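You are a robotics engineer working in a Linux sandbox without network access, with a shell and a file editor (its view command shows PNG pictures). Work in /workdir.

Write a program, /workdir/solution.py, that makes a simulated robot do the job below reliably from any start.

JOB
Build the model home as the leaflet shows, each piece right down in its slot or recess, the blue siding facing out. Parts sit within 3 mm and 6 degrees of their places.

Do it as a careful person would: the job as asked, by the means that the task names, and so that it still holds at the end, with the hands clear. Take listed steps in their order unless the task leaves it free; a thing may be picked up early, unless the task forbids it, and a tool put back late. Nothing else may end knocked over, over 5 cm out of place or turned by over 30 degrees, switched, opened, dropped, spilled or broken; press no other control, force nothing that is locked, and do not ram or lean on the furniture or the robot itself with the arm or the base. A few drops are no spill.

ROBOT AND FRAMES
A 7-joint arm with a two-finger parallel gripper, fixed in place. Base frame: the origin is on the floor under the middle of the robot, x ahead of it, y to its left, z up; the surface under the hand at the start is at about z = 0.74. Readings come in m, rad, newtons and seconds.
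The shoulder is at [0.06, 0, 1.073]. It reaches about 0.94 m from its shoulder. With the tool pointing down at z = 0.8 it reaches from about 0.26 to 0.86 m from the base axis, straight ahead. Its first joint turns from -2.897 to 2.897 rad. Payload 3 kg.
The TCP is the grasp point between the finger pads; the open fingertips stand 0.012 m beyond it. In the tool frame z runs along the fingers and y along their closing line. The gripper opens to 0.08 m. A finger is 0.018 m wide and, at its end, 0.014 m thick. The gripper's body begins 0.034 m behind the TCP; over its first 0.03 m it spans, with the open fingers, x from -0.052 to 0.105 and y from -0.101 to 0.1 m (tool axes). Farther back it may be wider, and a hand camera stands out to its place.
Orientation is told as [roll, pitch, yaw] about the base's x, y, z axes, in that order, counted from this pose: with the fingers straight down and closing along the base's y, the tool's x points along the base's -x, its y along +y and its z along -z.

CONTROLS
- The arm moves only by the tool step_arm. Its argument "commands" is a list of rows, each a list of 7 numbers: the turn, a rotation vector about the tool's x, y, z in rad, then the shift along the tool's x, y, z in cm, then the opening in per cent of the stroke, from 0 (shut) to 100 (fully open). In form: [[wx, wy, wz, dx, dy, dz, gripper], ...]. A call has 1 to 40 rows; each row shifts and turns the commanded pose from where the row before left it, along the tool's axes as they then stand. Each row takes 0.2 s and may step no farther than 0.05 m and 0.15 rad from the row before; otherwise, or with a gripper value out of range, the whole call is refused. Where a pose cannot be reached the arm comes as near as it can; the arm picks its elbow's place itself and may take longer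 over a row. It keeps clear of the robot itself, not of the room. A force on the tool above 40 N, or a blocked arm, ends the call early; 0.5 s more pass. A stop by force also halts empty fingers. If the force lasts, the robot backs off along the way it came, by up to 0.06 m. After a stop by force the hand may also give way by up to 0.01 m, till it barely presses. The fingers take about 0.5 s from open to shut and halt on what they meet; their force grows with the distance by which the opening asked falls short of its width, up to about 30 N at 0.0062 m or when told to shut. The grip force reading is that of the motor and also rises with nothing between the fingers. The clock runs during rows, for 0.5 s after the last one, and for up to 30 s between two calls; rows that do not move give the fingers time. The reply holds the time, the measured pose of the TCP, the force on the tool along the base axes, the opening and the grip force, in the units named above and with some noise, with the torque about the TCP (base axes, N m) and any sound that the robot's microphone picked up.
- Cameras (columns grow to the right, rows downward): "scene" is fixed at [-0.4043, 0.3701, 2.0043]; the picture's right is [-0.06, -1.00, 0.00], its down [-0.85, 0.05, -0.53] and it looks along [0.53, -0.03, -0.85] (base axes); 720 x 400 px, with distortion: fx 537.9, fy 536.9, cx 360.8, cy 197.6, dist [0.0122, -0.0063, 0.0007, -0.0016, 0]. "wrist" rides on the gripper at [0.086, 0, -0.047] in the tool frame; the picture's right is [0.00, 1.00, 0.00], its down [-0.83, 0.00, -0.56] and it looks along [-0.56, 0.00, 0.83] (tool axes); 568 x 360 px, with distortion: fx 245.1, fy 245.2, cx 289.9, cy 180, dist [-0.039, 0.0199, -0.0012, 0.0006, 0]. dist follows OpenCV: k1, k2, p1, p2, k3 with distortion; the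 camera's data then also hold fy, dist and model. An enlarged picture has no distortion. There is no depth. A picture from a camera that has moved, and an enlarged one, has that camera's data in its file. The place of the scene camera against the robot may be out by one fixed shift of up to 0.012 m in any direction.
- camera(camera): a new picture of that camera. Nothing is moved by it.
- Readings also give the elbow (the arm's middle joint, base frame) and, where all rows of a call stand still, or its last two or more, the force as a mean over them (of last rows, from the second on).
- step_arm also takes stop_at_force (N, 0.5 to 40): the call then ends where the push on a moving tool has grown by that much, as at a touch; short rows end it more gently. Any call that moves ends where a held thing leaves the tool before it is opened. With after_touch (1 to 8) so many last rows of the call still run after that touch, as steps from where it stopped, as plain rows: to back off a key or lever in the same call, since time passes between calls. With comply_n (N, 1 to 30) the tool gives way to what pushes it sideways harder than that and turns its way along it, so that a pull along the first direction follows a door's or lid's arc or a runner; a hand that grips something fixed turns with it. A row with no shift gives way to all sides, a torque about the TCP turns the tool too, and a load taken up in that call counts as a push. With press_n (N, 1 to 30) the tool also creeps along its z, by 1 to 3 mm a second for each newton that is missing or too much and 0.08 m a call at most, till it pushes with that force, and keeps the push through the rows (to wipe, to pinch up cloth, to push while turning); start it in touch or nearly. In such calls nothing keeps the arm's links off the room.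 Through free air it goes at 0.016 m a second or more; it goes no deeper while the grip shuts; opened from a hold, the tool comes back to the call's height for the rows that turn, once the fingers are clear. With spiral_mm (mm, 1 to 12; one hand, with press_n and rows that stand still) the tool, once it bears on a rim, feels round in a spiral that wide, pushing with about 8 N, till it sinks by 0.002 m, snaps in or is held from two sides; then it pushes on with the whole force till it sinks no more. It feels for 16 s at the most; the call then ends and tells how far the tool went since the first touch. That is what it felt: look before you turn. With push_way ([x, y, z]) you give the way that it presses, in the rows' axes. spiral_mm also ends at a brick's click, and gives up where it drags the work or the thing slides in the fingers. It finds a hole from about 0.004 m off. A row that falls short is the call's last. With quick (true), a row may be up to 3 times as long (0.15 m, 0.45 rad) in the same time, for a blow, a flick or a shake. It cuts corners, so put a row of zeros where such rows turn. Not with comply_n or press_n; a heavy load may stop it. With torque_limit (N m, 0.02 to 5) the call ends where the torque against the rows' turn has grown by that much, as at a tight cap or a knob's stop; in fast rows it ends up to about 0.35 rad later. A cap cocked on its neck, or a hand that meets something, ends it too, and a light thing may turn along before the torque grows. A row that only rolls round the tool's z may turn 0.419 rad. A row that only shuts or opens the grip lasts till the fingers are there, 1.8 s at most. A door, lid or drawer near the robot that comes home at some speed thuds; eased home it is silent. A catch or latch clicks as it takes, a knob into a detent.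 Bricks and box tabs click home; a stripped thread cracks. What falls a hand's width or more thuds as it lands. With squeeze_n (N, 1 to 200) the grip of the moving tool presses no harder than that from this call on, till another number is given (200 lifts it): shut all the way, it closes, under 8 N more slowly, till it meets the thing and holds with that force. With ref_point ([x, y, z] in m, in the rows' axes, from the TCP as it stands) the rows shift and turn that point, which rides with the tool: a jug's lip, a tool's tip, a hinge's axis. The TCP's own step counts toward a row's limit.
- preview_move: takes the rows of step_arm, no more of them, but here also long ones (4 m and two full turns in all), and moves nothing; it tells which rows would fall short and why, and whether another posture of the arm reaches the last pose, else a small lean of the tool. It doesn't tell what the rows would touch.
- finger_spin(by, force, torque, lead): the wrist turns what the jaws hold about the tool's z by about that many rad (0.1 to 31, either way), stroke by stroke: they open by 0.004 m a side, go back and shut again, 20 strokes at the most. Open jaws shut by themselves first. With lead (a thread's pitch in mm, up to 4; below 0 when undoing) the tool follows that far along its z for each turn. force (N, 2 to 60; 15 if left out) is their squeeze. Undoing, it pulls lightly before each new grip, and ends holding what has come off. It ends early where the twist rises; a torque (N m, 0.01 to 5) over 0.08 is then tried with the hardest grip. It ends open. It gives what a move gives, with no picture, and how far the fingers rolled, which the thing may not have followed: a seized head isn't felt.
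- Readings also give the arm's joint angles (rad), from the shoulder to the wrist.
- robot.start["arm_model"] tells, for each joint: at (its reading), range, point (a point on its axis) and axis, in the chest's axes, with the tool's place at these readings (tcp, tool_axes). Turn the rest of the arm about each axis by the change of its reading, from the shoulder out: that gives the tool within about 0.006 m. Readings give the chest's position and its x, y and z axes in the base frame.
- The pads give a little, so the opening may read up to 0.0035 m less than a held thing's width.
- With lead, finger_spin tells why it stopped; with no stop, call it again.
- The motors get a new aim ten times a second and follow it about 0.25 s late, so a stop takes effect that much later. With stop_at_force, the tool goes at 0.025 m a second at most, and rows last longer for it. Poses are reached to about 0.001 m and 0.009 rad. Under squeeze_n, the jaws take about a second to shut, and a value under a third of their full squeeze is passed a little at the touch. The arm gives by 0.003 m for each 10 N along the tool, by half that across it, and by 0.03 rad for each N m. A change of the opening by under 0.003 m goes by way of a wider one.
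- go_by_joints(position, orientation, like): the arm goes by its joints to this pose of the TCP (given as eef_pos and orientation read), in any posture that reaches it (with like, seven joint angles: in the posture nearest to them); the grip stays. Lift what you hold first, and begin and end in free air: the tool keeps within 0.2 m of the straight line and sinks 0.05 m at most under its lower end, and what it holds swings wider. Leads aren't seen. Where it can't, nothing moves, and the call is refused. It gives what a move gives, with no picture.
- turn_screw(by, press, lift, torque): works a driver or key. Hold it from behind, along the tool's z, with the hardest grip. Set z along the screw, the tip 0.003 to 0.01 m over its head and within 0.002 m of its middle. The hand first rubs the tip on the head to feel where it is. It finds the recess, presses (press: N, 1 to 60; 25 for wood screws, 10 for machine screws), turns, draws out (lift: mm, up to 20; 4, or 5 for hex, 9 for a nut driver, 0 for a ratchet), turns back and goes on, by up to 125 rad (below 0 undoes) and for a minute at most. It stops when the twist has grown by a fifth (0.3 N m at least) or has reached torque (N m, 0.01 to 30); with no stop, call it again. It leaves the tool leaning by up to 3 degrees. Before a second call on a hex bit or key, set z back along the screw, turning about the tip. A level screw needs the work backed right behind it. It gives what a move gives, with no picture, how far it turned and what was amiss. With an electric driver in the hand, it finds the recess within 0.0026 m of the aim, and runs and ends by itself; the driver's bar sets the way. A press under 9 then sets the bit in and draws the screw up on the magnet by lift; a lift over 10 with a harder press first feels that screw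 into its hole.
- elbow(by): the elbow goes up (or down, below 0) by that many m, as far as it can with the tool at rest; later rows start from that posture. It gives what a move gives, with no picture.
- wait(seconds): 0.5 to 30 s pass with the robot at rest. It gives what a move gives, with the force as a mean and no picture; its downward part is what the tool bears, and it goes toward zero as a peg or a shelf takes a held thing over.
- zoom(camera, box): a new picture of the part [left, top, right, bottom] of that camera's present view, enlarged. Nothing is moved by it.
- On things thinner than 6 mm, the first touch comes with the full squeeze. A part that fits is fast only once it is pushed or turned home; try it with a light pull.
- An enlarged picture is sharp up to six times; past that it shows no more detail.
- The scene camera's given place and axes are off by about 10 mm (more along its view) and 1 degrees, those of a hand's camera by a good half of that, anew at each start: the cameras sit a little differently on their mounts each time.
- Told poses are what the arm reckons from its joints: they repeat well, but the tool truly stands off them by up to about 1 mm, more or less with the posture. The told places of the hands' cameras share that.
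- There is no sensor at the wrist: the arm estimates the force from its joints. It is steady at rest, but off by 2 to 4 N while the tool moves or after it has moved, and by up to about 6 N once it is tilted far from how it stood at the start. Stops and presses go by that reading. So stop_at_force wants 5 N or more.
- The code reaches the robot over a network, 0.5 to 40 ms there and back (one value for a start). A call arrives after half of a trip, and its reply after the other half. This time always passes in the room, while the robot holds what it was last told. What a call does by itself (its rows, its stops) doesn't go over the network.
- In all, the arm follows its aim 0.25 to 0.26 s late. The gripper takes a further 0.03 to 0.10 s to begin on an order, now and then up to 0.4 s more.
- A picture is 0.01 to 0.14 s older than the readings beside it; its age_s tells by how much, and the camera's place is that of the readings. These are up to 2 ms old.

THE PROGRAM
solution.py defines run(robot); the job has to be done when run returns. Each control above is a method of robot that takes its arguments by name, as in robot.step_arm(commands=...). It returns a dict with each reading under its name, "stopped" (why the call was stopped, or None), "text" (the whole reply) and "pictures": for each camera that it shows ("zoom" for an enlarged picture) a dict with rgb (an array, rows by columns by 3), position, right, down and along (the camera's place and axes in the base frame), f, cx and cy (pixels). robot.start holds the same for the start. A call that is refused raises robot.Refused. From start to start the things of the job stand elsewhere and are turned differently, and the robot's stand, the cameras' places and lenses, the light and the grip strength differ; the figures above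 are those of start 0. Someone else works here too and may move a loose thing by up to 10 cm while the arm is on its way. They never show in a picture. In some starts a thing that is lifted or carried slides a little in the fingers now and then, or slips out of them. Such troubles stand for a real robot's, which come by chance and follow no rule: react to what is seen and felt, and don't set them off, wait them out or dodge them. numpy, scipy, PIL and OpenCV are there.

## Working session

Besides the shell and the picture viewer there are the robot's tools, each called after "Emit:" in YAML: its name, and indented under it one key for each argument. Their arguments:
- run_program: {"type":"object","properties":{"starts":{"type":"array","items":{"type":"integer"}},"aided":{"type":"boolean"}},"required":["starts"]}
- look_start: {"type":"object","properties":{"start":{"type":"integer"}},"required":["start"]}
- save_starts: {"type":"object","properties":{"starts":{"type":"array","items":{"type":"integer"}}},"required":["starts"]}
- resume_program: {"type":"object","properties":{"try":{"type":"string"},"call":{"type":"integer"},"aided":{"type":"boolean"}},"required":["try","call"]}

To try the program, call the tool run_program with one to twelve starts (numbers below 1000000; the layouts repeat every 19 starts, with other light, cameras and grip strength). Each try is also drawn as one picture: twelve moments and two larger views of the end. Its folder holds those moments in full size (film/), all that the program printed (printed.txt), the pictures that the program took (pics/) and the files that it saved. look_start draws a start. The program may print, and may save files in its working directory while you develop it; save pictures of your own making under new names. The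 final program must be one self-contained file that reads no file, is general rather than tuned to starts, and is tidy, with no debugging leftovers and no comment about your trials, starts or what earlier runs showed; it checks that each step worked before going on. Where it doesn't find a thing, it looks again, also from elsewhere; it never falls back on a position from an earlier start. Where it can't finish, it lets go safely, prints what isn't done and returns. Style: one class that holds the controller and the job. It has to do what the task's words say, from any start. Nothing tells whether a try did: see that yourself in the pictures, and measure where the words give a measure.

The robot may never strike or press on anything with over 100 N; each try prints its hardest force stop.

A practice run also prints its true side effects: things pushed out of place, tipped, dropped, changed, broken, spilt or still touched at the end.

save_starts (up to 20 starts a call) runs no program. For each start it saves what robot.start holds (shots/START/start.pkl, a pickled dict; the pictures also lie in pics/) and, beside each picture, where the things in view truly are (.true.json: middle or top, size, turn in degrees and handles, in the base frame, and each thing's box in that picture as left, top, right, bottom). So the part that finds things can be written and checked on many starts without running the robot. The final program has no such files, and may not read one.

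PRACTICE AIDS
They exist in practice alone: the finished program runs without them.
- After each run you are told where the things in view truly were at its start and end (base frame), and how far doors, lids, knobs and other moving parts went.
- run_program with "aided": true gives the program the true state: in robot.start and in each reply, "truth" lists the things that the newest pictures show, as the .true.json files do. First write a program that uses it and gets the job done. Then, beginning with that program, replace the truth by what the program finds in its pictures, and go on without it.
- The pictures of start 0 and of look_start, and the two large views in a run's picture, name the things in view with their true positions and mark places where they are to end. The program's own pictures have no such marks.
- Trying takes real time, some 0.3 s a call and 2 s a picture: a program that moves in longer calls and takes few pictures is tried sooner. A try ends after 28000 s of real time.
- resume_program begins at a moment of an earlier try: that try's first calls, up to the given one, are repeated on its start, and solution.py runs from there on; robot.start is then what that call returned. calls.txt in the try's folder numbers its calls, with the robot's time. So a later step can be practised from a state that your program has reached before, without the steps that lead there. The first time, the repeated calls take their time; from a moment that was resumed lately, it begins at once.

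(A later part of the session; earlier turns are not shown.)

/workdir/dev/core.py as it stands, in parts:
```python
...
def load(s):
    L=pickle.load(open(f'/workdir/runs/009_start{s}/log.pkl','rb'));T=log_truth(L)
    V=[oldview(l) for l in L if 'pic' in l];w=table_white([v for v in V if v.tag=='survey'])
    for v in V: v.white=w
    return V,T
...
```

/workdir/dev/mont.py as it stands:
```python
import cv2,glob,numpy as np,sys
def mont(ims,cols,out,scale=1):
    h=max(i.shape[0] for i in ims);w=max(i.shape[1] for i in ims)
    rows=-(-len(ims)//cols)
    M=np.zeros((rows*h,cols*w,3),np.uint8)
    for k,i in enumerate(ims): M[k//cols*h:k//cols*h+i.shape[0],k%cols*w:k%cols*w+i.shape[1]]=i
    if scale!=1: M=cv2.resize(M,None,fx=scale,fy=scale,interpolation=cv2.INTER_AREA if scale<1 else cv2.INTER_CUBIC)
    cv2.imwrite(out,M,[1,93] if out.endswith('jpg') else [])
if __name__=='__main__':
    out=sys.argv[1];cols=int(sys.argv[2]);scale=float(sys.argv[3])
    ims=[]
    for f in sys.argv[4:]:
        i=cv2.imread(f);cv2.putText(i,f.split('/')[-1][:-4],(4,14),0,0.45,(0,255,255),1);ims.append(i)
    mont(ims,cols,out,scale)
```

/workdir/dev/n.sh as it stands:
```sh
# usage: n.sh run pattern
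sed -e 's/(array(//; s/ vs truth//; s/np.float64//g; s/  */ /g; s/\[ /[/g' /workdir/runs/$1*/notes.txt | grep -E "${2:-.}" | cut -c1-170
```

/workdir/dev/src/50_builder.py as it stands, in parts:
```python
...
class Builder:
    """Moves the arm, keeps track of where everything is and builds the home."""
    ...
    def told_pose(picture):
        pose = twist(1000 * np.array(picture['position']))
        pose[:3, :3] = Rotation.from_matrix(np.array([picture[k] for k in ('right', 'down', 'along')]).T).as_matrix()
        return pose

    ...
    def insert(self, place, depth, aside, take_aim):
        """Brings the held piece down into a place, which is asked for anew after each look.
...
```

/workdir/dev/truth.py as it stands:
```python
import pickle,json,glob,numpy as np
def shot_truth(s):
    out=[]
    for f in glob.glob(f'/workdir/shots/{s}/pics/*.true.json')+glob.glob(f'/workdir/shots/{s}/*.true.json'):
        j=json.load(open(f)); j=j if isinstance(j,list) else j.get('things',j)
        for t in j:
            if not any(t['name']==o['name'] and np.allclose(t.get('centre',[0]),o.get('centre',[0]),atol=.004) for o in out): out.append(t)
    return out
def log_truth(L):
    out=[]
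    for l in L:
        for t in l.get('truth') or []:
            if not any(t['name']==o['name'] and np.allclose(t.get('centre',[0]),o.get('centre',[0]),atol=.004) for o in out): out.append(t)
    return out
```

Emit:
run_program:
  starts: [162,163,164,165,166,167,168,169,170,171,172,173]

```text
start 162: the program ran to its end; ended at 857 s after 572 calls; force stops 0; side effects: none; picture: runs/022_start162/film.png
truly, at the start (base frame, m): model plot middle [0.458, 0.412, 0.754], turned -47.0 degrees; model door wall middle [0.247, 0.548, 0.78], turned 36.0 degrees; model window wall middle [0.222, 0.581, 0.78], turned 36.0 degrees; model end wall middle [0.112, 0.605, 0.78], turned 36.0 degrees; model end wall middle [0.233, 0.694, 0.78], turned 36.0 degrees; model partition middle [0.137, 0.571, 0.78], turned 36.0 degrees; model partition middle [0.258, 0.66, 0.78], turned 36.0 degrees; model kitchen counter middle [0.55, 0.174, 0.756], turned -127.0 degrees; model sofa middle [0.663, 0.176, 0.752], turned 39.0 degrees; model bathtub middle [0.609, 0.084, 0.749], turned -135.0 degrees; model bed middle [0.505, 0.093, 0.753], turned -126.0 degrees; model porch middle [0.424, 0.176, 0.758], turned -47.0 degrees; model steps middle [0.659, 0.038, 0.748], turned 132.0 degrees; model tree middle [0.642, 0.279, 0.769], turned 161.0 degrees; model tree middle [0.633, 0.456, 0.769], turned -12.0 degrees; model roof middle [0.762, 0.238, 0.763], turned 136.0 degrees
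truly, at the end (base frame, m): model plot middle [0.459, 0.407, 0.754], turned -48.0 degrees; model door wall middle [0.435, 0.386, 0.791], turned -48.0 degrees; model window wall middle [0.52, 0.463, 0.791], turned 132.0 degrees; model end wall middle [0.386, 0.526, 0.791], turned -138.0 degrees; model end wall middle [0.569, 0.322, 0.791], turned 42.0 degrees; model partition middle [0.486, 0.414, 0.791], turned 42.0 degrees; model kitchen counter middle [0.447, 0.518, 0.78], turned -48.0 degrees; model sofa middle [0.489, 0.465, 0.776], turned -48.0 degrees; model porch middle [0.387, 0.403, 0.768], turned 132.0 degrees; model tree middle [0.455, 0.304, 0.779], turned 95.0 degrees; model roof middle [0.528, 0.369, 0.841], turned 132.0 degrees
The model home is built.

start 163: the program ran to its end; ended at 1457 s after 886 calls; force stops 0; side effects: none; picture: runs/022_start163/film.png
truly, at the start (base frame, m): model plot middle [0.473, 0.358, 0.754], turned -44.0 degrees; model door wall middle [0.347, 0.558, 0.78], turned 46.0 degrees; model window wall middle [0.317, 0.587, 0.78], turned 46.0 degrees; model end wall middle [0.204, 0.59, 0.78], turned 46.0 degrees; model end wall middle [0.307, 0.699, 0.78], turned 46.0 degrees; model partition middle [0.234, 0.561, 0.78], turned 46.0 degrees; model partition middle [0.338, 0.67, 0.78], turned 46.0 degrees; model kitchen counter middle [0.383, 0.232, 0.756], turned -144.0 degrees; model sofa middle [0.673, -0.001, 0.752], turned -159.0 degrees; model bathtub middle [0.573, 0.523, 0.749], turned -178.0 degrees; model bed middle [0.756, 0.021, 0.753], turned -162.0 degrees; model porch middle [0.606, 0.167, 0.758], turned -114.0 degrees; model steps middle [0.746, -0.075, 0.748],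 turned 104.0 degrees; model tree middle [0.633, 0.048, 0.769], turned -93.0 degrees; model tree middle [0.668, 0.427, 0.769], turned -124.0 degrees; model roof middle [0.759, 0.221, 0.763], turned 160.0 degrees
truly, at the end (base frame, m): model plot middle [0.471, 0.355, 0.754], turned -44.0 degrees; model door wall middle [0.449, 0.331, 0.791], turned -44.0 degrees; model window wall middle [0.528, 0.414, 0.791], turned 136.0 degrees; model end wall middle [0.587, 0.279, 0.791], turned 46.0 degrees; model partition middle [0.498, 0.364, 0.791], turned 46.0 degrees; model sofa middle [0.497, 0.414, 0.776], turned -44.0 degrees; model porch middle [0.399, 0.345, 0.768], turned 136.0 degrees; model tree middle [0.475, 0.25, 0.779], turned 178.0 degrees; model roof middle [0.543, 0.321, 0.84], turned 136.0 degrees; model leaflet middle [0.694, 0.6, 0.873], turned -43.0 degrees
partition: it has moved
partition: it has moved
steps: it has moved
tree: it has moved
tree: it has moved
tree: it has moved
tree: it has moved
The model home is built.

start 164: the program ran to its end; ended at 927 s after 624 calls; force stops 0; side effects: none; picture: runs/022_start164/film.png
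truly, at the start (base frame, m): model plot middle [0.44, 0.307, 0.754], turned -42.0 degrees; model door wall middle [0.308, 0.508, 0.78], turned 55.0 degrees; model window wall middle [0.274, 0.532, 0.78], turned 55.0 degrees; model end wall middle [0.162, 0.518, 0.78], turned 55.0 degrees; model end wall middle [0.247, 0.642, 0.78], turned 55.0 degrees; model partition middle [0.196, 0.494, 0.78], turned 55.0 degrees; model partition middle [0.282, 0.618, 0.78], turned 55.0 degrees; model kitchen counter middle [0.53, 0.07, 0.756], turned 85.0 degrees; model sofa middle [0.679, -0.077, 0.752], turned -146.0 degrees; model bathtub middle [0.359, 0.183, 0.749], turned -41.0 degrees; model bed middle [0.441, 0.061, 0.753], turned -143.0 degrees; model porch middle [0.666, 0.318, 0.758], turned 150.0 degrees; model steps middle [0.629, 0.064, 0.748], turned -173.0 degrees; model tree middle [0.527, -0.015, 0.769], turned -91.0 degrees; model tree middle [0.651, 0.202, 0.769], turned 26.0 degrees; model roof middle [0.817, 0.218, 0.763], turned -29.0 degrees
truly, at the end (base frame, m): model plot middle [0.44, 0.305, 0.754], turned -42.0 degrees; model door wall middle [0.418, 0.282, 0.791], turned -42.0 degrees; model window wall middle [0.495, 0.366, 0.791], turned 138.0 degrees; model end wall middle [0.355, 0.416, 0.791], turned -132.0 degrees; model partition middle [0.466, 0.315, 0.791], turned 48.0 degrees; model kitchen counter middle [0.417, 0.414, 0.78], turned -42.0 degrees; model sofa middle [0.465, 0.365, 0.776], turned -42.0 degrees; model porch middle [0.369, 0.293, 0.768], turned -42.0 degrees; model tree middle [0.299, 0.335, 0.779], turned 18.0 degrees; model tree middle [0.447, 0.202, 0.779], turned -40.0 degrees; model roof middle [0.513, 0.274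, 0.84], turned -42.0 degrees
The model home is built.

start 165: the program ran to its end; ended at 822 s after 561 calls; force stops 0; side effects: none; picture: runs/022_start165/film.png
truly, at the start (base frame, m): model plot middle [0.401, 0.416, 0.754], turned 45.0 degrees; model door wall middle [0.247, 0.544, 0.78], turned 44.0 degrees; model window wall middle [0.218, 0.574, 0.78], turned 44.0 degrees; model end wall middle [0.106, 0.583, 0.78], turned 44.0 degrees; model end wall middle [0.214, 0.687, 0.78], turned 44.0 degrees; model partition middle [0.135, 0.553, 0.78], turned 44.0 degrees; model partition middle [0.243, 0.656, 0.78], turned 44.0 degrees; model kitchen counter middle [0.706, -0.013, 0.756], turned -59.0 degrees; model sofa middle [0.514, 0.139, 0.752], turned 140.0 degrees; model bathtub middle [0.634, -0.036, 0.749], turned 75.0 degrees; model bed middle [0.529, 0.206, 0.753], turned 116.0 degrees; model porch middle [0.668, 0.329, 0.758], turned -99.0 degrees; model steps middle [0.596, 0.307, 0.748], turned 119.0 degrees; model tree middle [0.699, 0.124, 0.769], turned 143.0 degrees; model tree middle [0.625, 0.449, 0.769], turned 88.0 degrees; model roof middle [0.82, 0.225, 0.763], turned -108.0 degrees
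truly, at the end (base frame, m): model plot middle [0.4, 0.412, 0.754], turned 45.0 degrees; model door wall middle [0.422, 0.39, 0.791], turned 45.0 degrees; model window wall middle [0.341, 0.469, 0.791], turned -135.0 degrees; model end wall middle [0.286, 0.332, 0.791], turned -44.0 degrees; model partition middle [0.391, 0.439, 0.791], turned -44.0 degrees; model kitchen counter middle [0.29, 0.394, 0.78], turned 46.0 degrees; model sofa middle [0.341, 0.439, 0.776], turned 45.0 degrees; model porch middle [0.408, 0.34, 0.768], turned -135.0 degrees; model steps middle [0.426, 0.323, 0.758], turned 46.0 degrees; model tree middle [0.363, 0.273, 0.779], turned 137.0 degrees; model tree middle [0.504, 0.415, 0.779], turned 128.0 degrees; model roof middle [0.435, 0.484, 0.84], turned -134.0 degrees; model leaflet middle [0.613, 0.7, 0.873], turned -54.0 degrees; wall holder middle [0.204, 0.589, 0.748], turned -46.0 degrees
kitchen counter: it has moved
The model home is built.

start 166: the program ran to its end; ended at 854 s after 567 calls; force stops 0; side effects: none; picture: runs/022_start166/film.png
truly, at the start (base frame, m): model plot middle [0.474, 0.342, 0.754], turned 133.0 degrees; model door wall middle [0.338, 0.527, 0.78], turned 36.0 degrees; model window wall middle [0.314, 0.561, 0.78], turned 36.0 degrees; model end wall middle [0.204, 0.585, 0.78], turned 36.0 degrees; model end wall middle [0.326, 0.673, 0.78], turned 36.0 degrees; model partition middle [0.228, 0.551, 0.78], turned 36.0 degrees; model partition middle [0.35, 0.639, 0.78], turned 36.0 degrees; model kitchen counter middle [0.823, 0.079, 0.756], turned -159.0 degrees; model sofa middle [0.599, 0.032, 0.752], turned 28.0 degrees; model bathtub middle [0.422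, 0.174, 0.749], turned 125.0 degrees; model bed middle [0.708, 0.249, 0.753], turned -42.0 degrees; model porch middle [0.695, 0.057, 0.758], turned -124.0 degrees; model steps middle [0.77, -0.075, 0.748], turned -52.0 degrees; model tree middle [0.472, 0.12, 0.769], turned 32.0 degrees; model tree middle [0.668, 0.33, 0.769], turned -46.0 degrees; model roof middle [0.913, 0.224, 0.763], turned -133.0 degrees
truly, at the end (base frame, m): model plot middle [0.474, 0.339, 0.754], turned 134.0 degrees; model door wall middle [0.497, 0.361, 0.791], turned 134.0 degrees; model window wall middle [0.415, 0.282, 0.791], turned -46.0 degrees; model end wall middle [0.55, 0.222, 0.791], turned 44.0 degrees; model partition middle [0.447, 0.331, 0.791], turned 44.0 degrees; model kitchen counter middle [0.489, 0.228, 0.78], turned 134.0 degrees; model sofa middle [0.445, 0.28, 0.776], turned 134.0 degrees; model porch middle [0.546, 0.345, 0.768], turned -46.0 degrees; model steps middle [0.565, 0.362, 0.758], turned 134.0 degrees; model tree middle [0.613, 0.298, 0.779], turned 138.0 degrees; model tree middle [0.475, 0.442, 0.779], turned 9.0 degrees; model roof middle [0.404, 0.376, 0.84], turned -46.0 degrees; wall holder middle [0.301, 0.578, 0.748], turned -54.0 degrees; model leaflet middle [0.735, 0.556, 0.873], turned -50.0 degrees
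The model home is built.

start 167: the program ran to its end; ended at 890 s after 600 calls; force stops 0; side effects: none; picture: runs/022_start167/film.png
truly, at the start (base frame, m): model plot middle [0.63, -0.042, 0.754], turned -93.0 degrees; model door wall middle [0.608, 0.187, 0.78], turned -10.0 degrees; model window wall middle [0.615, 0.228, 0.78], turned -10.0 degrees; model end wall middle [0.555, 0.324, 0.78], turned -10.0 degrees; model end wall middle [0.703, 0.298, 0.78], turned -10.0 degrees; model partition middle [0.548, 0.282, 0.78], turned -10.0 degrees; model partition middle [0.696, 0.257, 0.78], turned -10.0 degrees; model kitchen counter middle [0.611, -0.393, 0.756], turned -156.0 degrees; model sofa middle [0.478, -0.179, 0.752], turned -165.0 degrees; model bathtub middle [0.518, -0.433, 0.749], turned -173.0 degrees; model bed middle [0.528, -0.362, 0.753], turned 49.0 degrees; model porch middle [0.529, -0.279, 0.758], turned -174.0 degrees; model steps middle [0.698, -0.267, 0.748], turned -177.0 degrees; model tree middle [0.773, -0.028, 0.769], turned -31.0 degrees; model tree middle [0.77, -0.147, 0.769], turned 19.0 degrees; model roof middle [0.81, -0.388, 0.763], turned 159.0 degrees
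truly, at the end (base frame, m): model plot middle [0.626, -0.044, 0.754], turned -92.0 degrees; model door wall middle [0.594, -0.042, 0.791], turned -92.0 degrees; model window wall middle [0.708, -0.047, 0.791], turned 88.0 degrees; model end wall middle [0.657, 0.092, 0.791], turned 177.0 degrees; model partition middle [0.651, -0.058, 0.791], turned -3.0 degrees; model kitchen counter middle [0.696, 0.043, 0.78], turned -92.0 degrees; model sofa middle [0.688, -0.025, 0.776], turned -92.0 degrees; model porch middle [0.571, 0.004, 0.768], turned 87.0 degrees; model tree middle [0.551, -0.115, 0.779], turned -128.0 degrees; model roof middle [0.649, -0.119, 0.84], turned -92.0 degrees
porch: it has moved
The model home is built.

start 168: the program ran to its end; ended at 890 s after 608 calls; force stops 0; side effects: none; picture: runs/022_start168/film.png
truly, at the start (base frame, m): model plot middle [0.353, 0.449, 0.754], turned -132.0 degrees; model door wall middle [0.176, 0.599, 0.78], turned 48.0 degrees; model window wall middle [0.145, 0.628, 0.78], turned 48.0 degrees; model end wall middle [0.032, 0.629, 0.78], turned 48.0 degrees; model end wall middle [0.133, 0.74, 0.78], turned 48.0 degrees; model partition middle [0.063, 0.601, 0.78], turned 48.0 degrees; model partition middle [0.164, 0.711, 0.78], turned 48.0 degrees; model kitchen counter middle [0.547, 0.129, 0.756], turned -82.0 degrees; model sofa middle [0.614, 0.224, 0.752], turned 54.0 degrees; model bathtub middle [0.608, 0.392, 0.749], turned 98.0 degrees; model bed middle [0.518, 0.066, 0.753], turned -131.0 degrees; model porch middle [0.468, 0.33, 0.758], turned 164.0 degrees; model steps middle [0.359, 0.184, 0.748], turned 131.0 degrees; model tree middle [0.403,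 0.276, 0.769], turned 154.0 degrees; model tree middle [0.479, 0.166, 0.769], turned -121.0 degrees; model roof middle [0.775, 0.255, 0.763], turned 49.0 degrees
truly, at the end (base frame, m): model plot middle [0.353, 0.449, 0.754], turned -132.0 degrees; model door wall middle [0.33, 0.47, 0.791], turned -132.0 degrees; model window wall middle [0.414, 0.394, 0.791], turned 48.0 degrees; model end wall middle [0.464, 0.534, 0.791], turned 138.0 degrees; model end wall middle [0.28, 0.33, 0.791], turned -42.0 degrees; model kitchen counter middle [0.462, 0.471, 0.78], turned -132.0 degrees; model sofa middle [0.413, 0.424, 0.776], turned -132.0 degrees; model porch middle [0.341, 0.519, 0.768], turned -132.0 degrees; model steps middle [0.322, 0.537, 0.758], turned -132.0 degrees; model tree middle [0.25, 0.441, 0.779], turned -30.0 degrees; model tree middle [0.384, 0.589, 0.779], turned -113.0 degrees; model roof middle [0.322, 0.377, 0.84], turned 48.0 degrees; wall holder middle [0.129, 0.642, 0.748], turned -42.0 degrees; model leaflet middle [0.632, 0.599, 0.873], turned -39.0 degrees
The model home is built.

start 169: the program ran to its end; ended at 1082 s after 714 calls; force stops 0; side effects: none; picture: runs/022_start169/film.png
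truly, at the start (base frame, m): model plot middle [0.353, 0.37, 0.754], turned -42.0 degrees; model door wall middle [0.143, 0.504, 0.78], turned 35.0 degrees; model window wall middle [0.119, 0.538, 0.78], turned 35.0 degrees; model end wall middle [0.009, 0.563, 0.78], turned 35.0 degrees; model end wall middle [0.132, 0.65, 0.78], turned 35.0 degrees; model partition middle [0.034, 0.529, 0.78], turned 35.0 degrees; model partition middle [0.156, 0.615, 0.78], turned 35.0 degrees; model kitchen counter middle [0.558, 0.076, 0.756], turned 176.0 degrees; model sofa middle [0.28, 0.215, 0.752], turned -93.0 degrees; model bathtub middle [0.588, 0.306, 0.749], turned 137.0 degrees; model bed middle [0.429, 0.133, 0.753], turned -104.0 degrees; model porch middle [0.628, 0.117, 0.758], turned 109.0 degrees; model steps middle [0.546, 0.234, 0.748], turned -7.0 degrees; model tree middle [0.23, 0.255, 0.769], turned -2.0 degrees; model tree middle [0.494, 0.013, 0.769], turned -39.0 degrees; model roof middle [0.723, 0.353, 0.763], turned 72.0 degrees
truly, at the end (base frame, m): model plot middle [0.352, 0.368, 0.754], turned -41.0 degrees; model door wall middle [0.331, 0.344, 0.791], turned -41.0 degrees; model window wall middle [0.407, 0.429, 0.791], turned 139.0 degrees; model end wall middle [0.266, 0.477, 0.791], turned -131.0 degrees; model partition middle [0.379, 0.378, 0.791], turned 49.0 degrees; model kitchen counter middle [0.328, 0.476, 0.78], turned -41.0 degrees; model sofa middle [0.376, 0.428, 0.776], turned -41.0 degrees; model porch middle [0.281, 0.355, 0.768], turned -41.0 degrees; model steps middle [0.264, 0.337, 0.758], turned -41.0 degrees; model tree middle [0.211, 0.396, 0.779], turned 72.0 degrees; model tree middle [0.361, 0.264,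 0.779], turned -69.0 degrees; model roof middle [0.425, 0.337, 0.84], turned 139.0 degrees; model leaflet middle [0.488, 0.58, 0.873], turned -44.0 degrees
window wall: the fingers missed it
window wall: it has moved
The model home is built.

start 170: the program ran to its end; ended at 837 s after 566 calls; force stops 0; side effects: none; picture: runs/022_start170/film.png
truly, at the start (base frame, m): model plot middle [0.677, -0.064, 0.754], turned -90.0 degrees; model door wall middle [0.649, 0.141, 0.78], turned -1.0 degrees; model window wall middle [0.65, 0.183, 0.78], turned -1.0 degrees; model end wall middle [0.577, 0.268, 0.78], turned -1.0 degrees; model end wall middle [0.727, 0.265, 0.78], turned -1.0 degrees; model partition middle [0.576, 0.226, 0.78], turned -1.0 degrees; model partition middle [0.726, 0.223, 0.78], turned -1.0 degrees; model kitchen counter middle [0.526, -0.225, 0.756], turned 51.0 degrees; model sofa middle [0.528, -0.071, 0.752], turned -108.0 degrees; model bathtub middle [0.604, -0.342, 0.749], turned -5.0 degrees; model bed middle [0.579, -0.499, 0.753], turned -168.0 degrees; model porch middle [0.495, -0.359, 0.758], turned -171.0 degrees; model steps middle [0.555, -0.442, 0.748], turned -21.0 degrees; model tree middle [0.733, -0.409, 0.769], turned -179.0 degrees; model tree middle [0.649, -0.273, 0.769], turned 2.0 degrees; model roof middle [0.836, -0.41, 0.763], turned -2.0 degrees
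truly, at the end (base frame, m): model plot middle [0.676, -0.064, 0.754], turned -90.0 degrees; model door wall middle [0.645, -0.065, 0.791], turned -90.0 degrees; model window wall middle [0.759, -0.064, 0.791], turned 90.0 degrees; model end wall middle [0.702, 0.072, 0.791], turned 180.0 degrees; model partition middle [0.702, -0.078, 0.791], turned 0.0 degrees; model kitchen counter middle [0.742, 0.025, 0.78], turned -90.0 degrees; model sofa middle [0.738, -0.043, 0.776], turned -90.0 degrees; model porch middle [0.62, -0.02, 0.768], turned -90.0 degrees; model tree middle [0.604, -0.14, 0.779], turned 137.0 degrees; model roof middle [0.701, -0.139, 0.84], turned 90.0 degrees; model leaflet middle [0.98, -0.094, 0.873], turned -93.0 degrees; wall holder middle [0.651, 0.204, 0.748], turned -91.0 degrees
The model home is built.

start 171: the program ran to its end; ended at 885 s after 602 calls; force stops 0; side effects: none; picture: runs/022_start171/film.png
truly, at the start (base frame, m): model plot middle [0.399, 0.366, 0.754], turned 143.0 degrees; model door wall middle [0.2, 0.527, 0.78], turned 44.0 degrees; model window wall middle [0.171, 0.557, 0.78], turned 44.0 degrees; model end wall middle [0.059, 0.566, 0.78], turned 44.0 degrees; model end wall middle [0.167, 0.67, 0.78], turned 44.0 degrees; model partition middle [0.088, 0.536, 0.78], turned 44.0 degrees; model partition middle [0.197, 0.64, 0.78], turned 44.0 degrees; model kitchen counter middle [0.534, 0.021, 0.756], turned 136.0 degrees; model sofa middle [0.728, 0.085, 0.752], turned 101.0 degrees; model bathtub middle [0.385, 0.14, 0.749], turned -25.0 degrees; model bed middle [0.558, 0.123, 0.753], turned 102.0 degrees; model porch middle [0.614, 0.188, 0.758], turned 54.0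 degrees; model steps middle [0.628, -0.111, 0.748], turned 169.0 degrees; model tree middle [0.201, 0.25, 0.769], turned 25.0 degrees; model tree middle [0.466, 0.126, 0.769], turned 95.0 degrees; model roof middle [0.771, 0.251, 0.763], turned -97.0 degrees
truly, at the end (base frame, m): model plot middle [0.397, 0.358, 0.754], turned 144.0 degrees; model door wall middle [0.415, 0.384, 0.791], turned 144.0 degrees; model window wall middle [0.349, 0.292, 0.791], turned -36.0 degrees; model end wall middle [0.492, 0.257, 0.791], turned 54.0 degrees; model partition middle [0.371, 0.346, 0.791], turned 54.0 degrees; model sofa middle [0.378, 0.296, 0.776], turned 144.0 degrees; model porch middle [0.466, 0.377, 0.768], turned 143.0 degrees; model tree middle [0.54, 0.342, 0.779], turned -7.0 degrees; model tree middle [0.379, 0.46, 0.779], turned 167.0 degrees; model roof middle [0.321, 0.383, 0.84], turned -36.0 degrees; model leaflet middle [0.543, 0.576, 0.873], turned -43.0 degrees; wall holder middle [0.157, 0.573, 0.748], turned -46.0 degrees
roof: it has moved
The model home is built.

start 172: the program ran to its end; ended at 1075 s after 668 calls; force stops 0; side effects: none; picture: runs/022_start172/film.png
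truly, at the start (base frame, m): model plot middle [0.407, 0.48, 0.754], turned -43.0 degrees; model door wall middle [0.247, 0.675, 0.78], turned 48.0 degrees; model window wall middle [0.216, 0.703, 0.78], turned 48.0 degrees; model end wall middle [0.103, 0.704, 0.78], turned 48.0 degrees; model end wall middle [0.204, 0.815, 0.78], turned 48.0 degrees; model partition middle [0.134, 0.676, 0.78], turned 48.0 degrees; model partition middle [0.235, 0.787, 0.78], turned 48.0 degrees; model kitchen counter middle [0.493, 0.214, 0.756], turned 8.0 degrees; model sofa middle [0.572, 0.338, 0.752], turned -39.0 degrees; model bathtub middle [0.541, 0.188, 0.749], turned 137.0 degrees; model bed middle [0.718, 0.166, 0.753], turned -140.0 degrees; model porch middle [0.59, 0.15, 0.758], turned -114.0 degrees; model steps middle [0.691, 0.359, 0.748], turned 51.0 degrees; model tree middle [0.479, 0.664, 0.769], turned -65.0 degrees; model tree middle [0.513, 0.573, 0.769], turned -151.0 degrees; model roof middle [0.816, 0.295, 0.763], turned 27.0 degrees
truly, at the end (base frame, m): model plot middle [0.409, 0.478, 0.754], turned -42.0 degrees; model door wall middle [0.388, 0.454, 0.791], turned -42.0 degrees; model window wall middle [0.464, 0.539, 0.791], turned 138.0 degrees; model end wall middle [0.324, 0.589, 0.791], turned -132.0 degrees; model partition middle [0.436, 0.488, 0.791], turned 48.0 degrees; model kitchen counter middle [0.386, 0.587, 0.78], turned -42.0 degrees; model sofa middle [0.434, 0.538, 0.776], turned -42.0 degrees; model porch middle [0.338, 0.466, 0.768], turned -42.0 degrees; model tree middle [0.416, 0.374, 0.779], turned -127.0 degrees; model roof middle [0.481, 0.446, 0.84], turned 138.0 degrees
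bed: it has moved
partition: it has moved
tree: it has moved
tree: it has moved
tree: it has moved
tree: it has moved
tree: it has moved
The model home is built.

start 173: the program ran to its end; ended at 1396 s after 892 calls; force stops 0; side effects: none; picture: runs/022_start173/film.png
truly, at the start (base frame, m): model plot middle [0.476, 0.431, 0.754], turned -45.0 degrees; model door wall middle [0.278, 0.59, 0.78], turned 51.0 degrees; model window wall middle [0.245, 0.617, 0.78], turned 51.0 degrees; model end wall middle [0.132, 0.612, 0.78], turned 51.0 degrees; model end wall middle [0.227, 0.728, 0.78], turned 51.0 degrees; model partition middle [0.165, 0.585, 0.78], turned 51.0 degrees; model partition middle [0.26, 0.702, 0.78], turned 51.0 degrees; model kitchen counter middle [0.6, 0.219, 0.756], turned -14.0 degrees; model sofa middle [0.492, 0.17, 0.752], turned -31.0 degrees; model bathtub middle [0.67, 0.19, 0.749], turned 77.0 degrees; model bed middle [0.717, -0.052, 0.753], turned -135.0 degrees; model porch middle [0.728, 0.06, 0.758], turned 172.0 degrees; model steps middle [0.612, 0.063, 0.748], turned -135.0 degrees; model tree middle [0.581, 0.118, 0.769], turned -62.0 degrees; model tree middle [0.598, 0.501, 0.769], turned -18.0 degrees; model roof middle [0.845, 0.246, 0.763], turned 81.0 degrees
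truly, at the end (base frame, m): model plot middle [0.476, 0.431, 0.754], turned -45.0 degrees; model door wall middle [0.454, 0.408, 0.791], turned -45.0 degrees; model window wall middle [0.534, 0.49, 0.791], turned 135.0 degrees; model end wall middle [0.396, 0.546, 0.791], turned -135.0 degrees; model partition middle [0.503, 0.44, 0.791], turned 45.0 degrees; model kitchen counter middle [0.459, 0.541, 0.78], turned -44.0 degrees; model sofa middle [0.504, 0.49, 0.776], turned -45.0 degrees; model porch middle [0.405, 0.423, 0.768], turned -45.0 degrees; model tree middle [0.337, 0.468, 0.779], turned -9.0 degrees; model tree middle [0.479, 0.327, 0.779], turned -134.0 degrees; model roof middle [0.547, 0.395, 0.84], turned 136.0 degrees; model leaflet middle [0.654, 0.667, 0.873], turned -41.0 degrees
bathtub: it has moved
roof: the arm was stopped on its way (the held thing left the tool; the commanded pose is now the measured one)
tree: the arm was stopped on its way (stopped in row 4: the held thing left the tool; the commanded pose is now the measured one)
The model home is built.
```

```bash
cd /workdir; cmp solution.py dev/final_022.py && echo same; ls runs/022_start163; ls runs/022_start163/film; ls runs/022_start163/pics | wc -l; ls runs/022_start163/pics | tail -8; head -c 600 runs/022_start163/printed.txt; tail -3 runs/022_start163/calls.txt
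```

```text
same
calls.txt
film
film.png
pics
printed.txt
solution.py
00_0s.png
01_37s.png
02_96s.png
03_148s.png
04_215s.png
05_340s.png
06_482s.png
07_746s.png
08_877s.png
09_1028s.png
10_1271s.png
11_1457s.png
594
932_zoom.json
932_zoom.png
942_zoom.json
942_zoom.png
944_zoom.json
944_zoom.png
945_zoom.json
945_zoom.png
partition: it has moved
partition: it has moved
steps: it has moved
tree: it has moved
tree: it has moved
tree: it has moved
tree: it has moved
The model home is built.
884 1451.3 s zoom
885 1454.6 s zoom
886 1456.8 s step_arm
```

View /workdir/runs/022_start163/film.png

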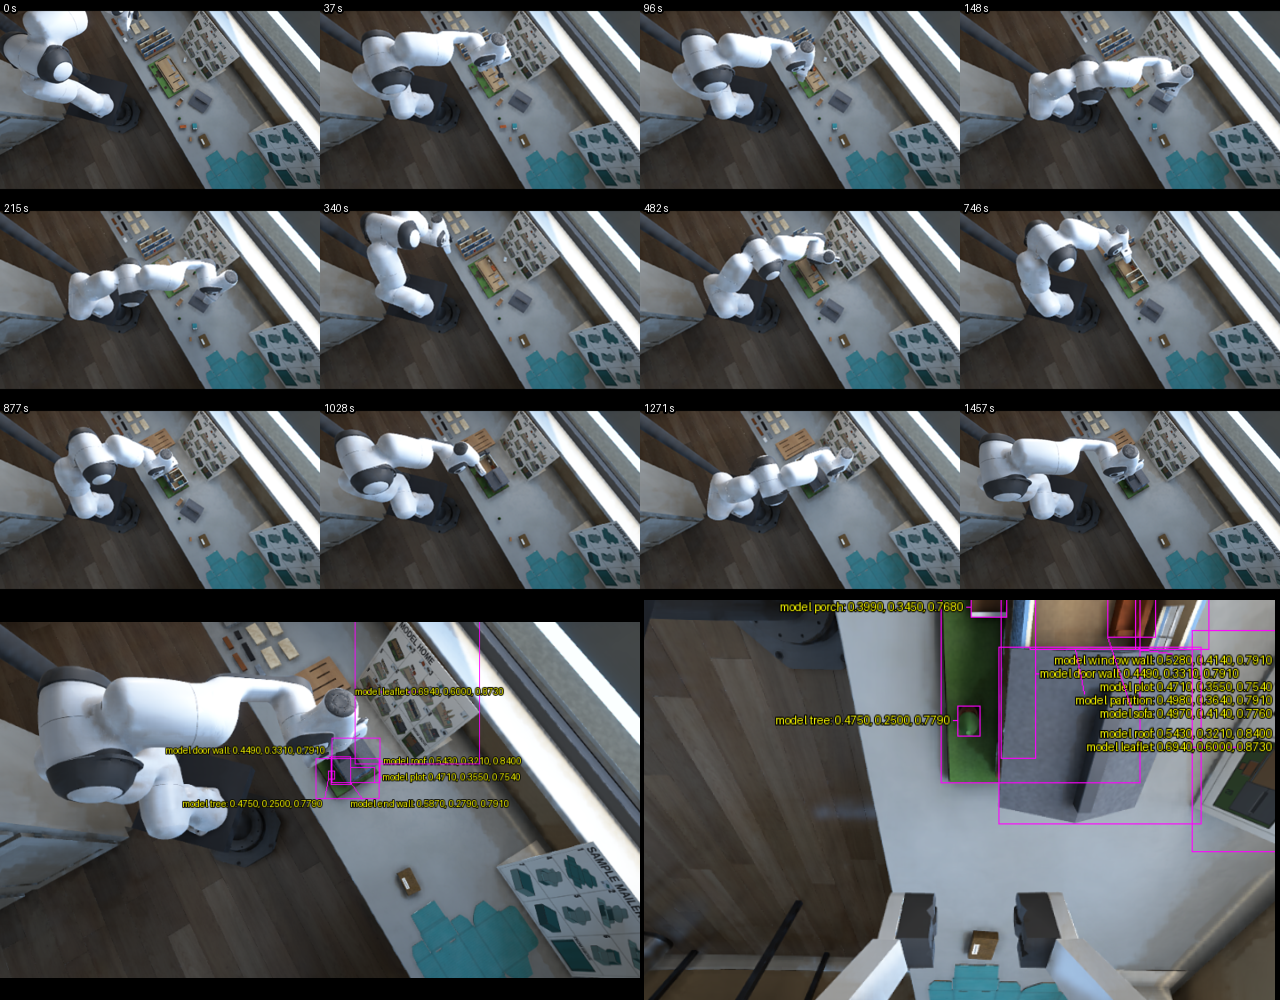

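```bash
cd /workdir; export OMP_NUM_THREADS=1; cat > dev/pics.py <<'EOF'
import sys,glob,cv2,os
sys.path.insert(0,'/workdir/dev')
from mont import mont
d=glob.glob(f'/workdir/runs/{sys.argv[1]}*')[0]
fs=sorted(glob.glob(d+'/pics/*_zoom.png'),key=lambda f:int(os.path.basename(f).split('_')[0]))
a,b=int(sys.argv[2]),int(sys.argv[3]) or None
ims=[]
for i,f in list(enumerate(fs))[a:b]:
    im=cv2.imread(f);cv2.putText(im,f'{i}:'+os.path.basename(f)[:-9],(4,28),0,1,(0,255,255),2);ims.append(im)
print(len(fs));mont(ims,8,sys.argv[4] if len(sys.argv)>4 else '/workdir/dev/a.jpg',.42)
EOF
python3 dev/pics.py 022_start163 -64 0; python3 dev/pics.py 022_start172 -56 0 dev/b.jpg
```

```text
295
216
```

View /workdir/dev/a.jpg

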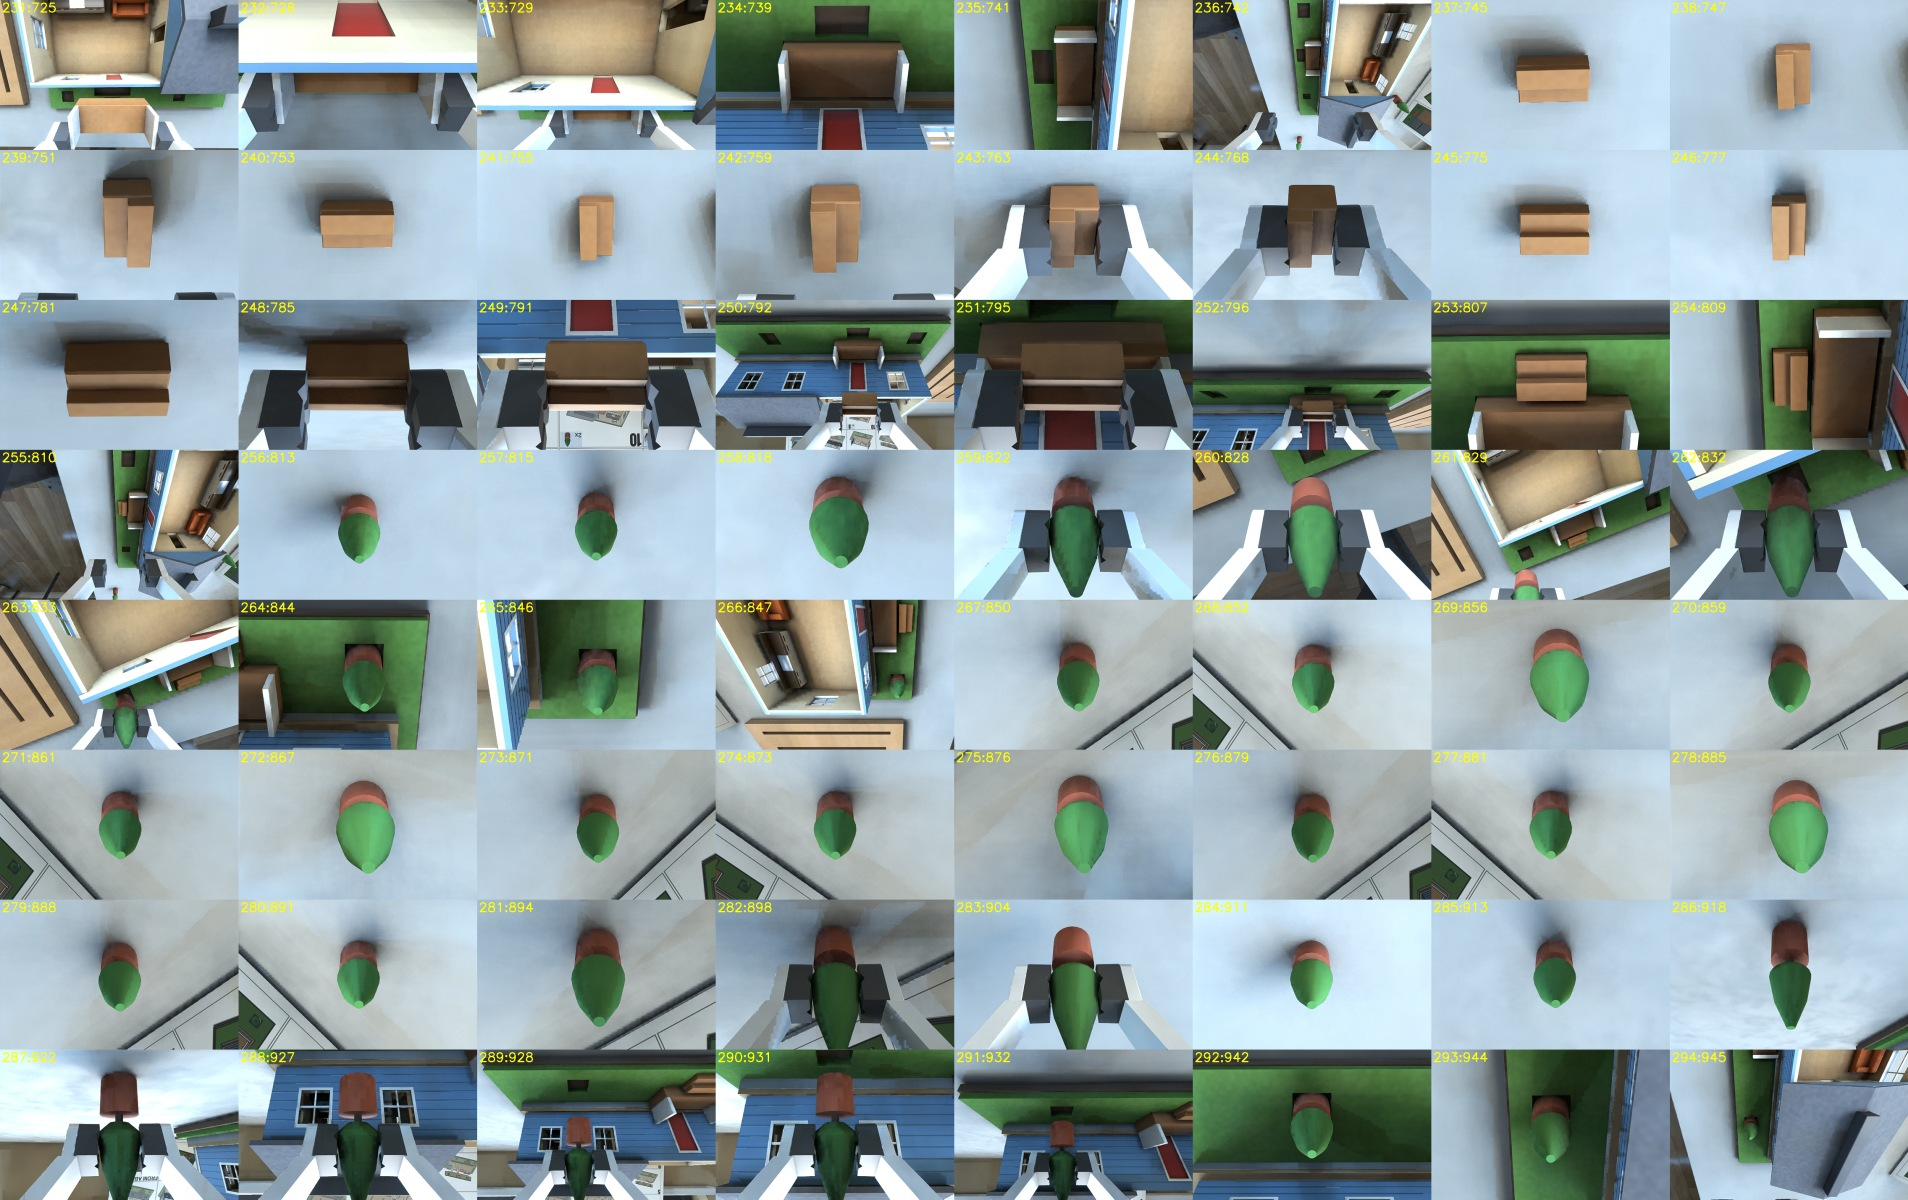

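View /workdir/dev/b.jpg

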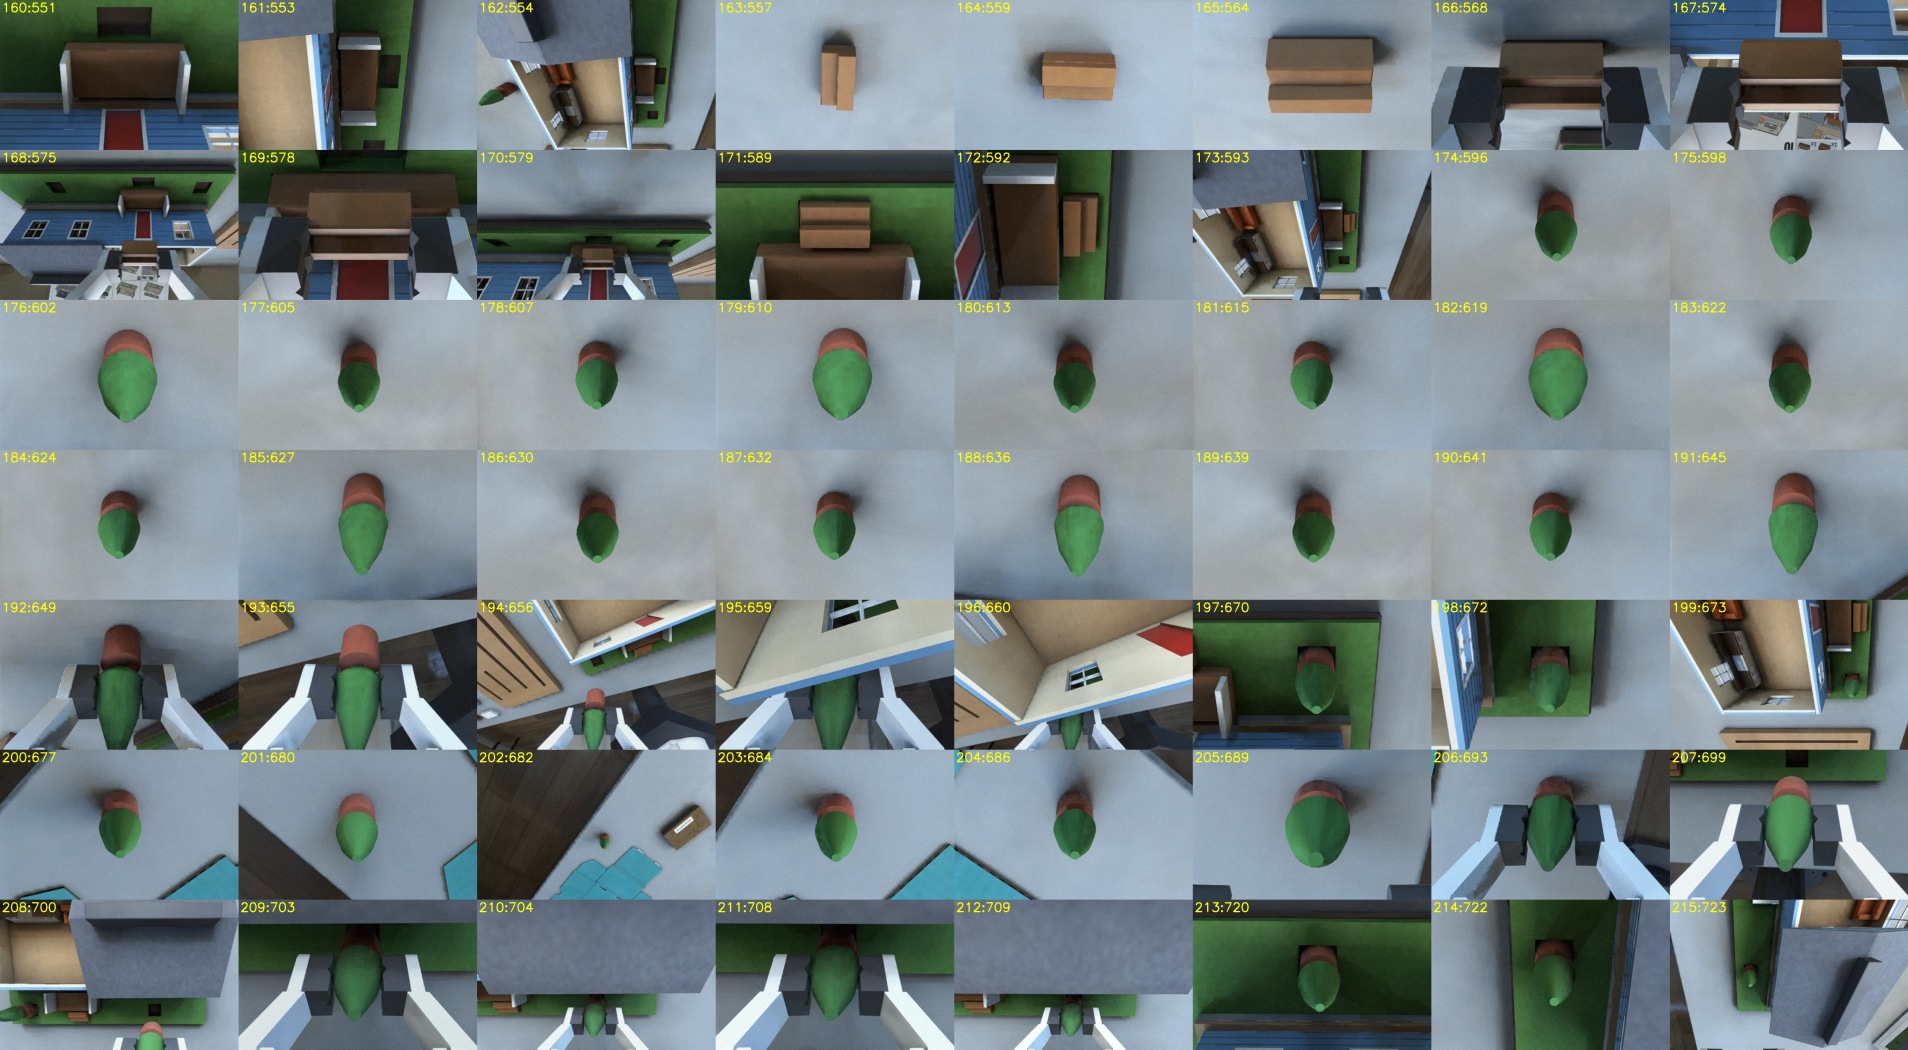

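```bash
cd /workdir; export OMP_NUM_THREADS=1; cat runs/022_start163/pics/945_zoom.json | tr -d ' \n'; echo; cat >> dev/core.py <<'EOF'
import json
def rawviews(d,pick=None):
    """Views from the saved pictures of a try without hooks."""
    d=glob.glob(f'/workdir/runs/{d}*')[0];V=[]
    fs=sorted(glob.glob(d+'/pics/*_zoom.png'),key=lambda f:int(os.path.basename(f).split('_')[0]))
    for i,f in enumerate(fs):
        if pick is not None and i not in pick: V.append(None);continue
        c=json.load(open(f[:-3]+'json'));rgb=np.ascontiguousarray(cv2.imread(f)[...,::-1]);P=Builder.told_pose(c)
        V.append(Record(rgb=rgb,image=np.log(np.float32(rgb)+25),focal=c['f'],maps={},centre=np.array([c['cx'],c['cy']]),told=P,camera=P,screens=[],white=np.float32([-0.06,0.06,5.28])))
    return V
EOF
python3 dev/pics.py 022_start163 0 24; for r in 021_start156 021_start153; do sh dev/n.sh $r 'calibrate|guess'; tail -1 runs/$r/notes.txt; done
```

```text
{"position":[0.4127,0.3149,0.9709],"right":[0.6923,0.7216,-0.0042],"down":[0.5985,-0.5709,0.562],"along":[0.4032,-0.3915,-0.8272],"f":327.2,"cx":189.0,"cy":244.1,"age_s":0.044}
295
#18 t13 guess plot [2.8 6.2 0. ] yaw 0.9 tilt 0
#35 t37 calibrate plot 7 [0. 0.1 0. ] yaw -0.1 tilt 0
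real 2592s cpu 103s rss 336 sim 924s calls 643 pics 205 mount [ 2.  -2.4  9.2] [ 7.7 -5.9  3.8]
#18 t12 guess plot [8. 0.3 0. ] yaw 0.1 tilt 0
#37 t39 calibrate plot 6 [-1.1 0.2 0. ] yaw 0.6 tilt 0
real 2515s cpu 109s rss 335 sim 907s calls 604 pics 193 mount [ 2.1 -6.5  9.2] [-2.2  7.9 -7.8]
```

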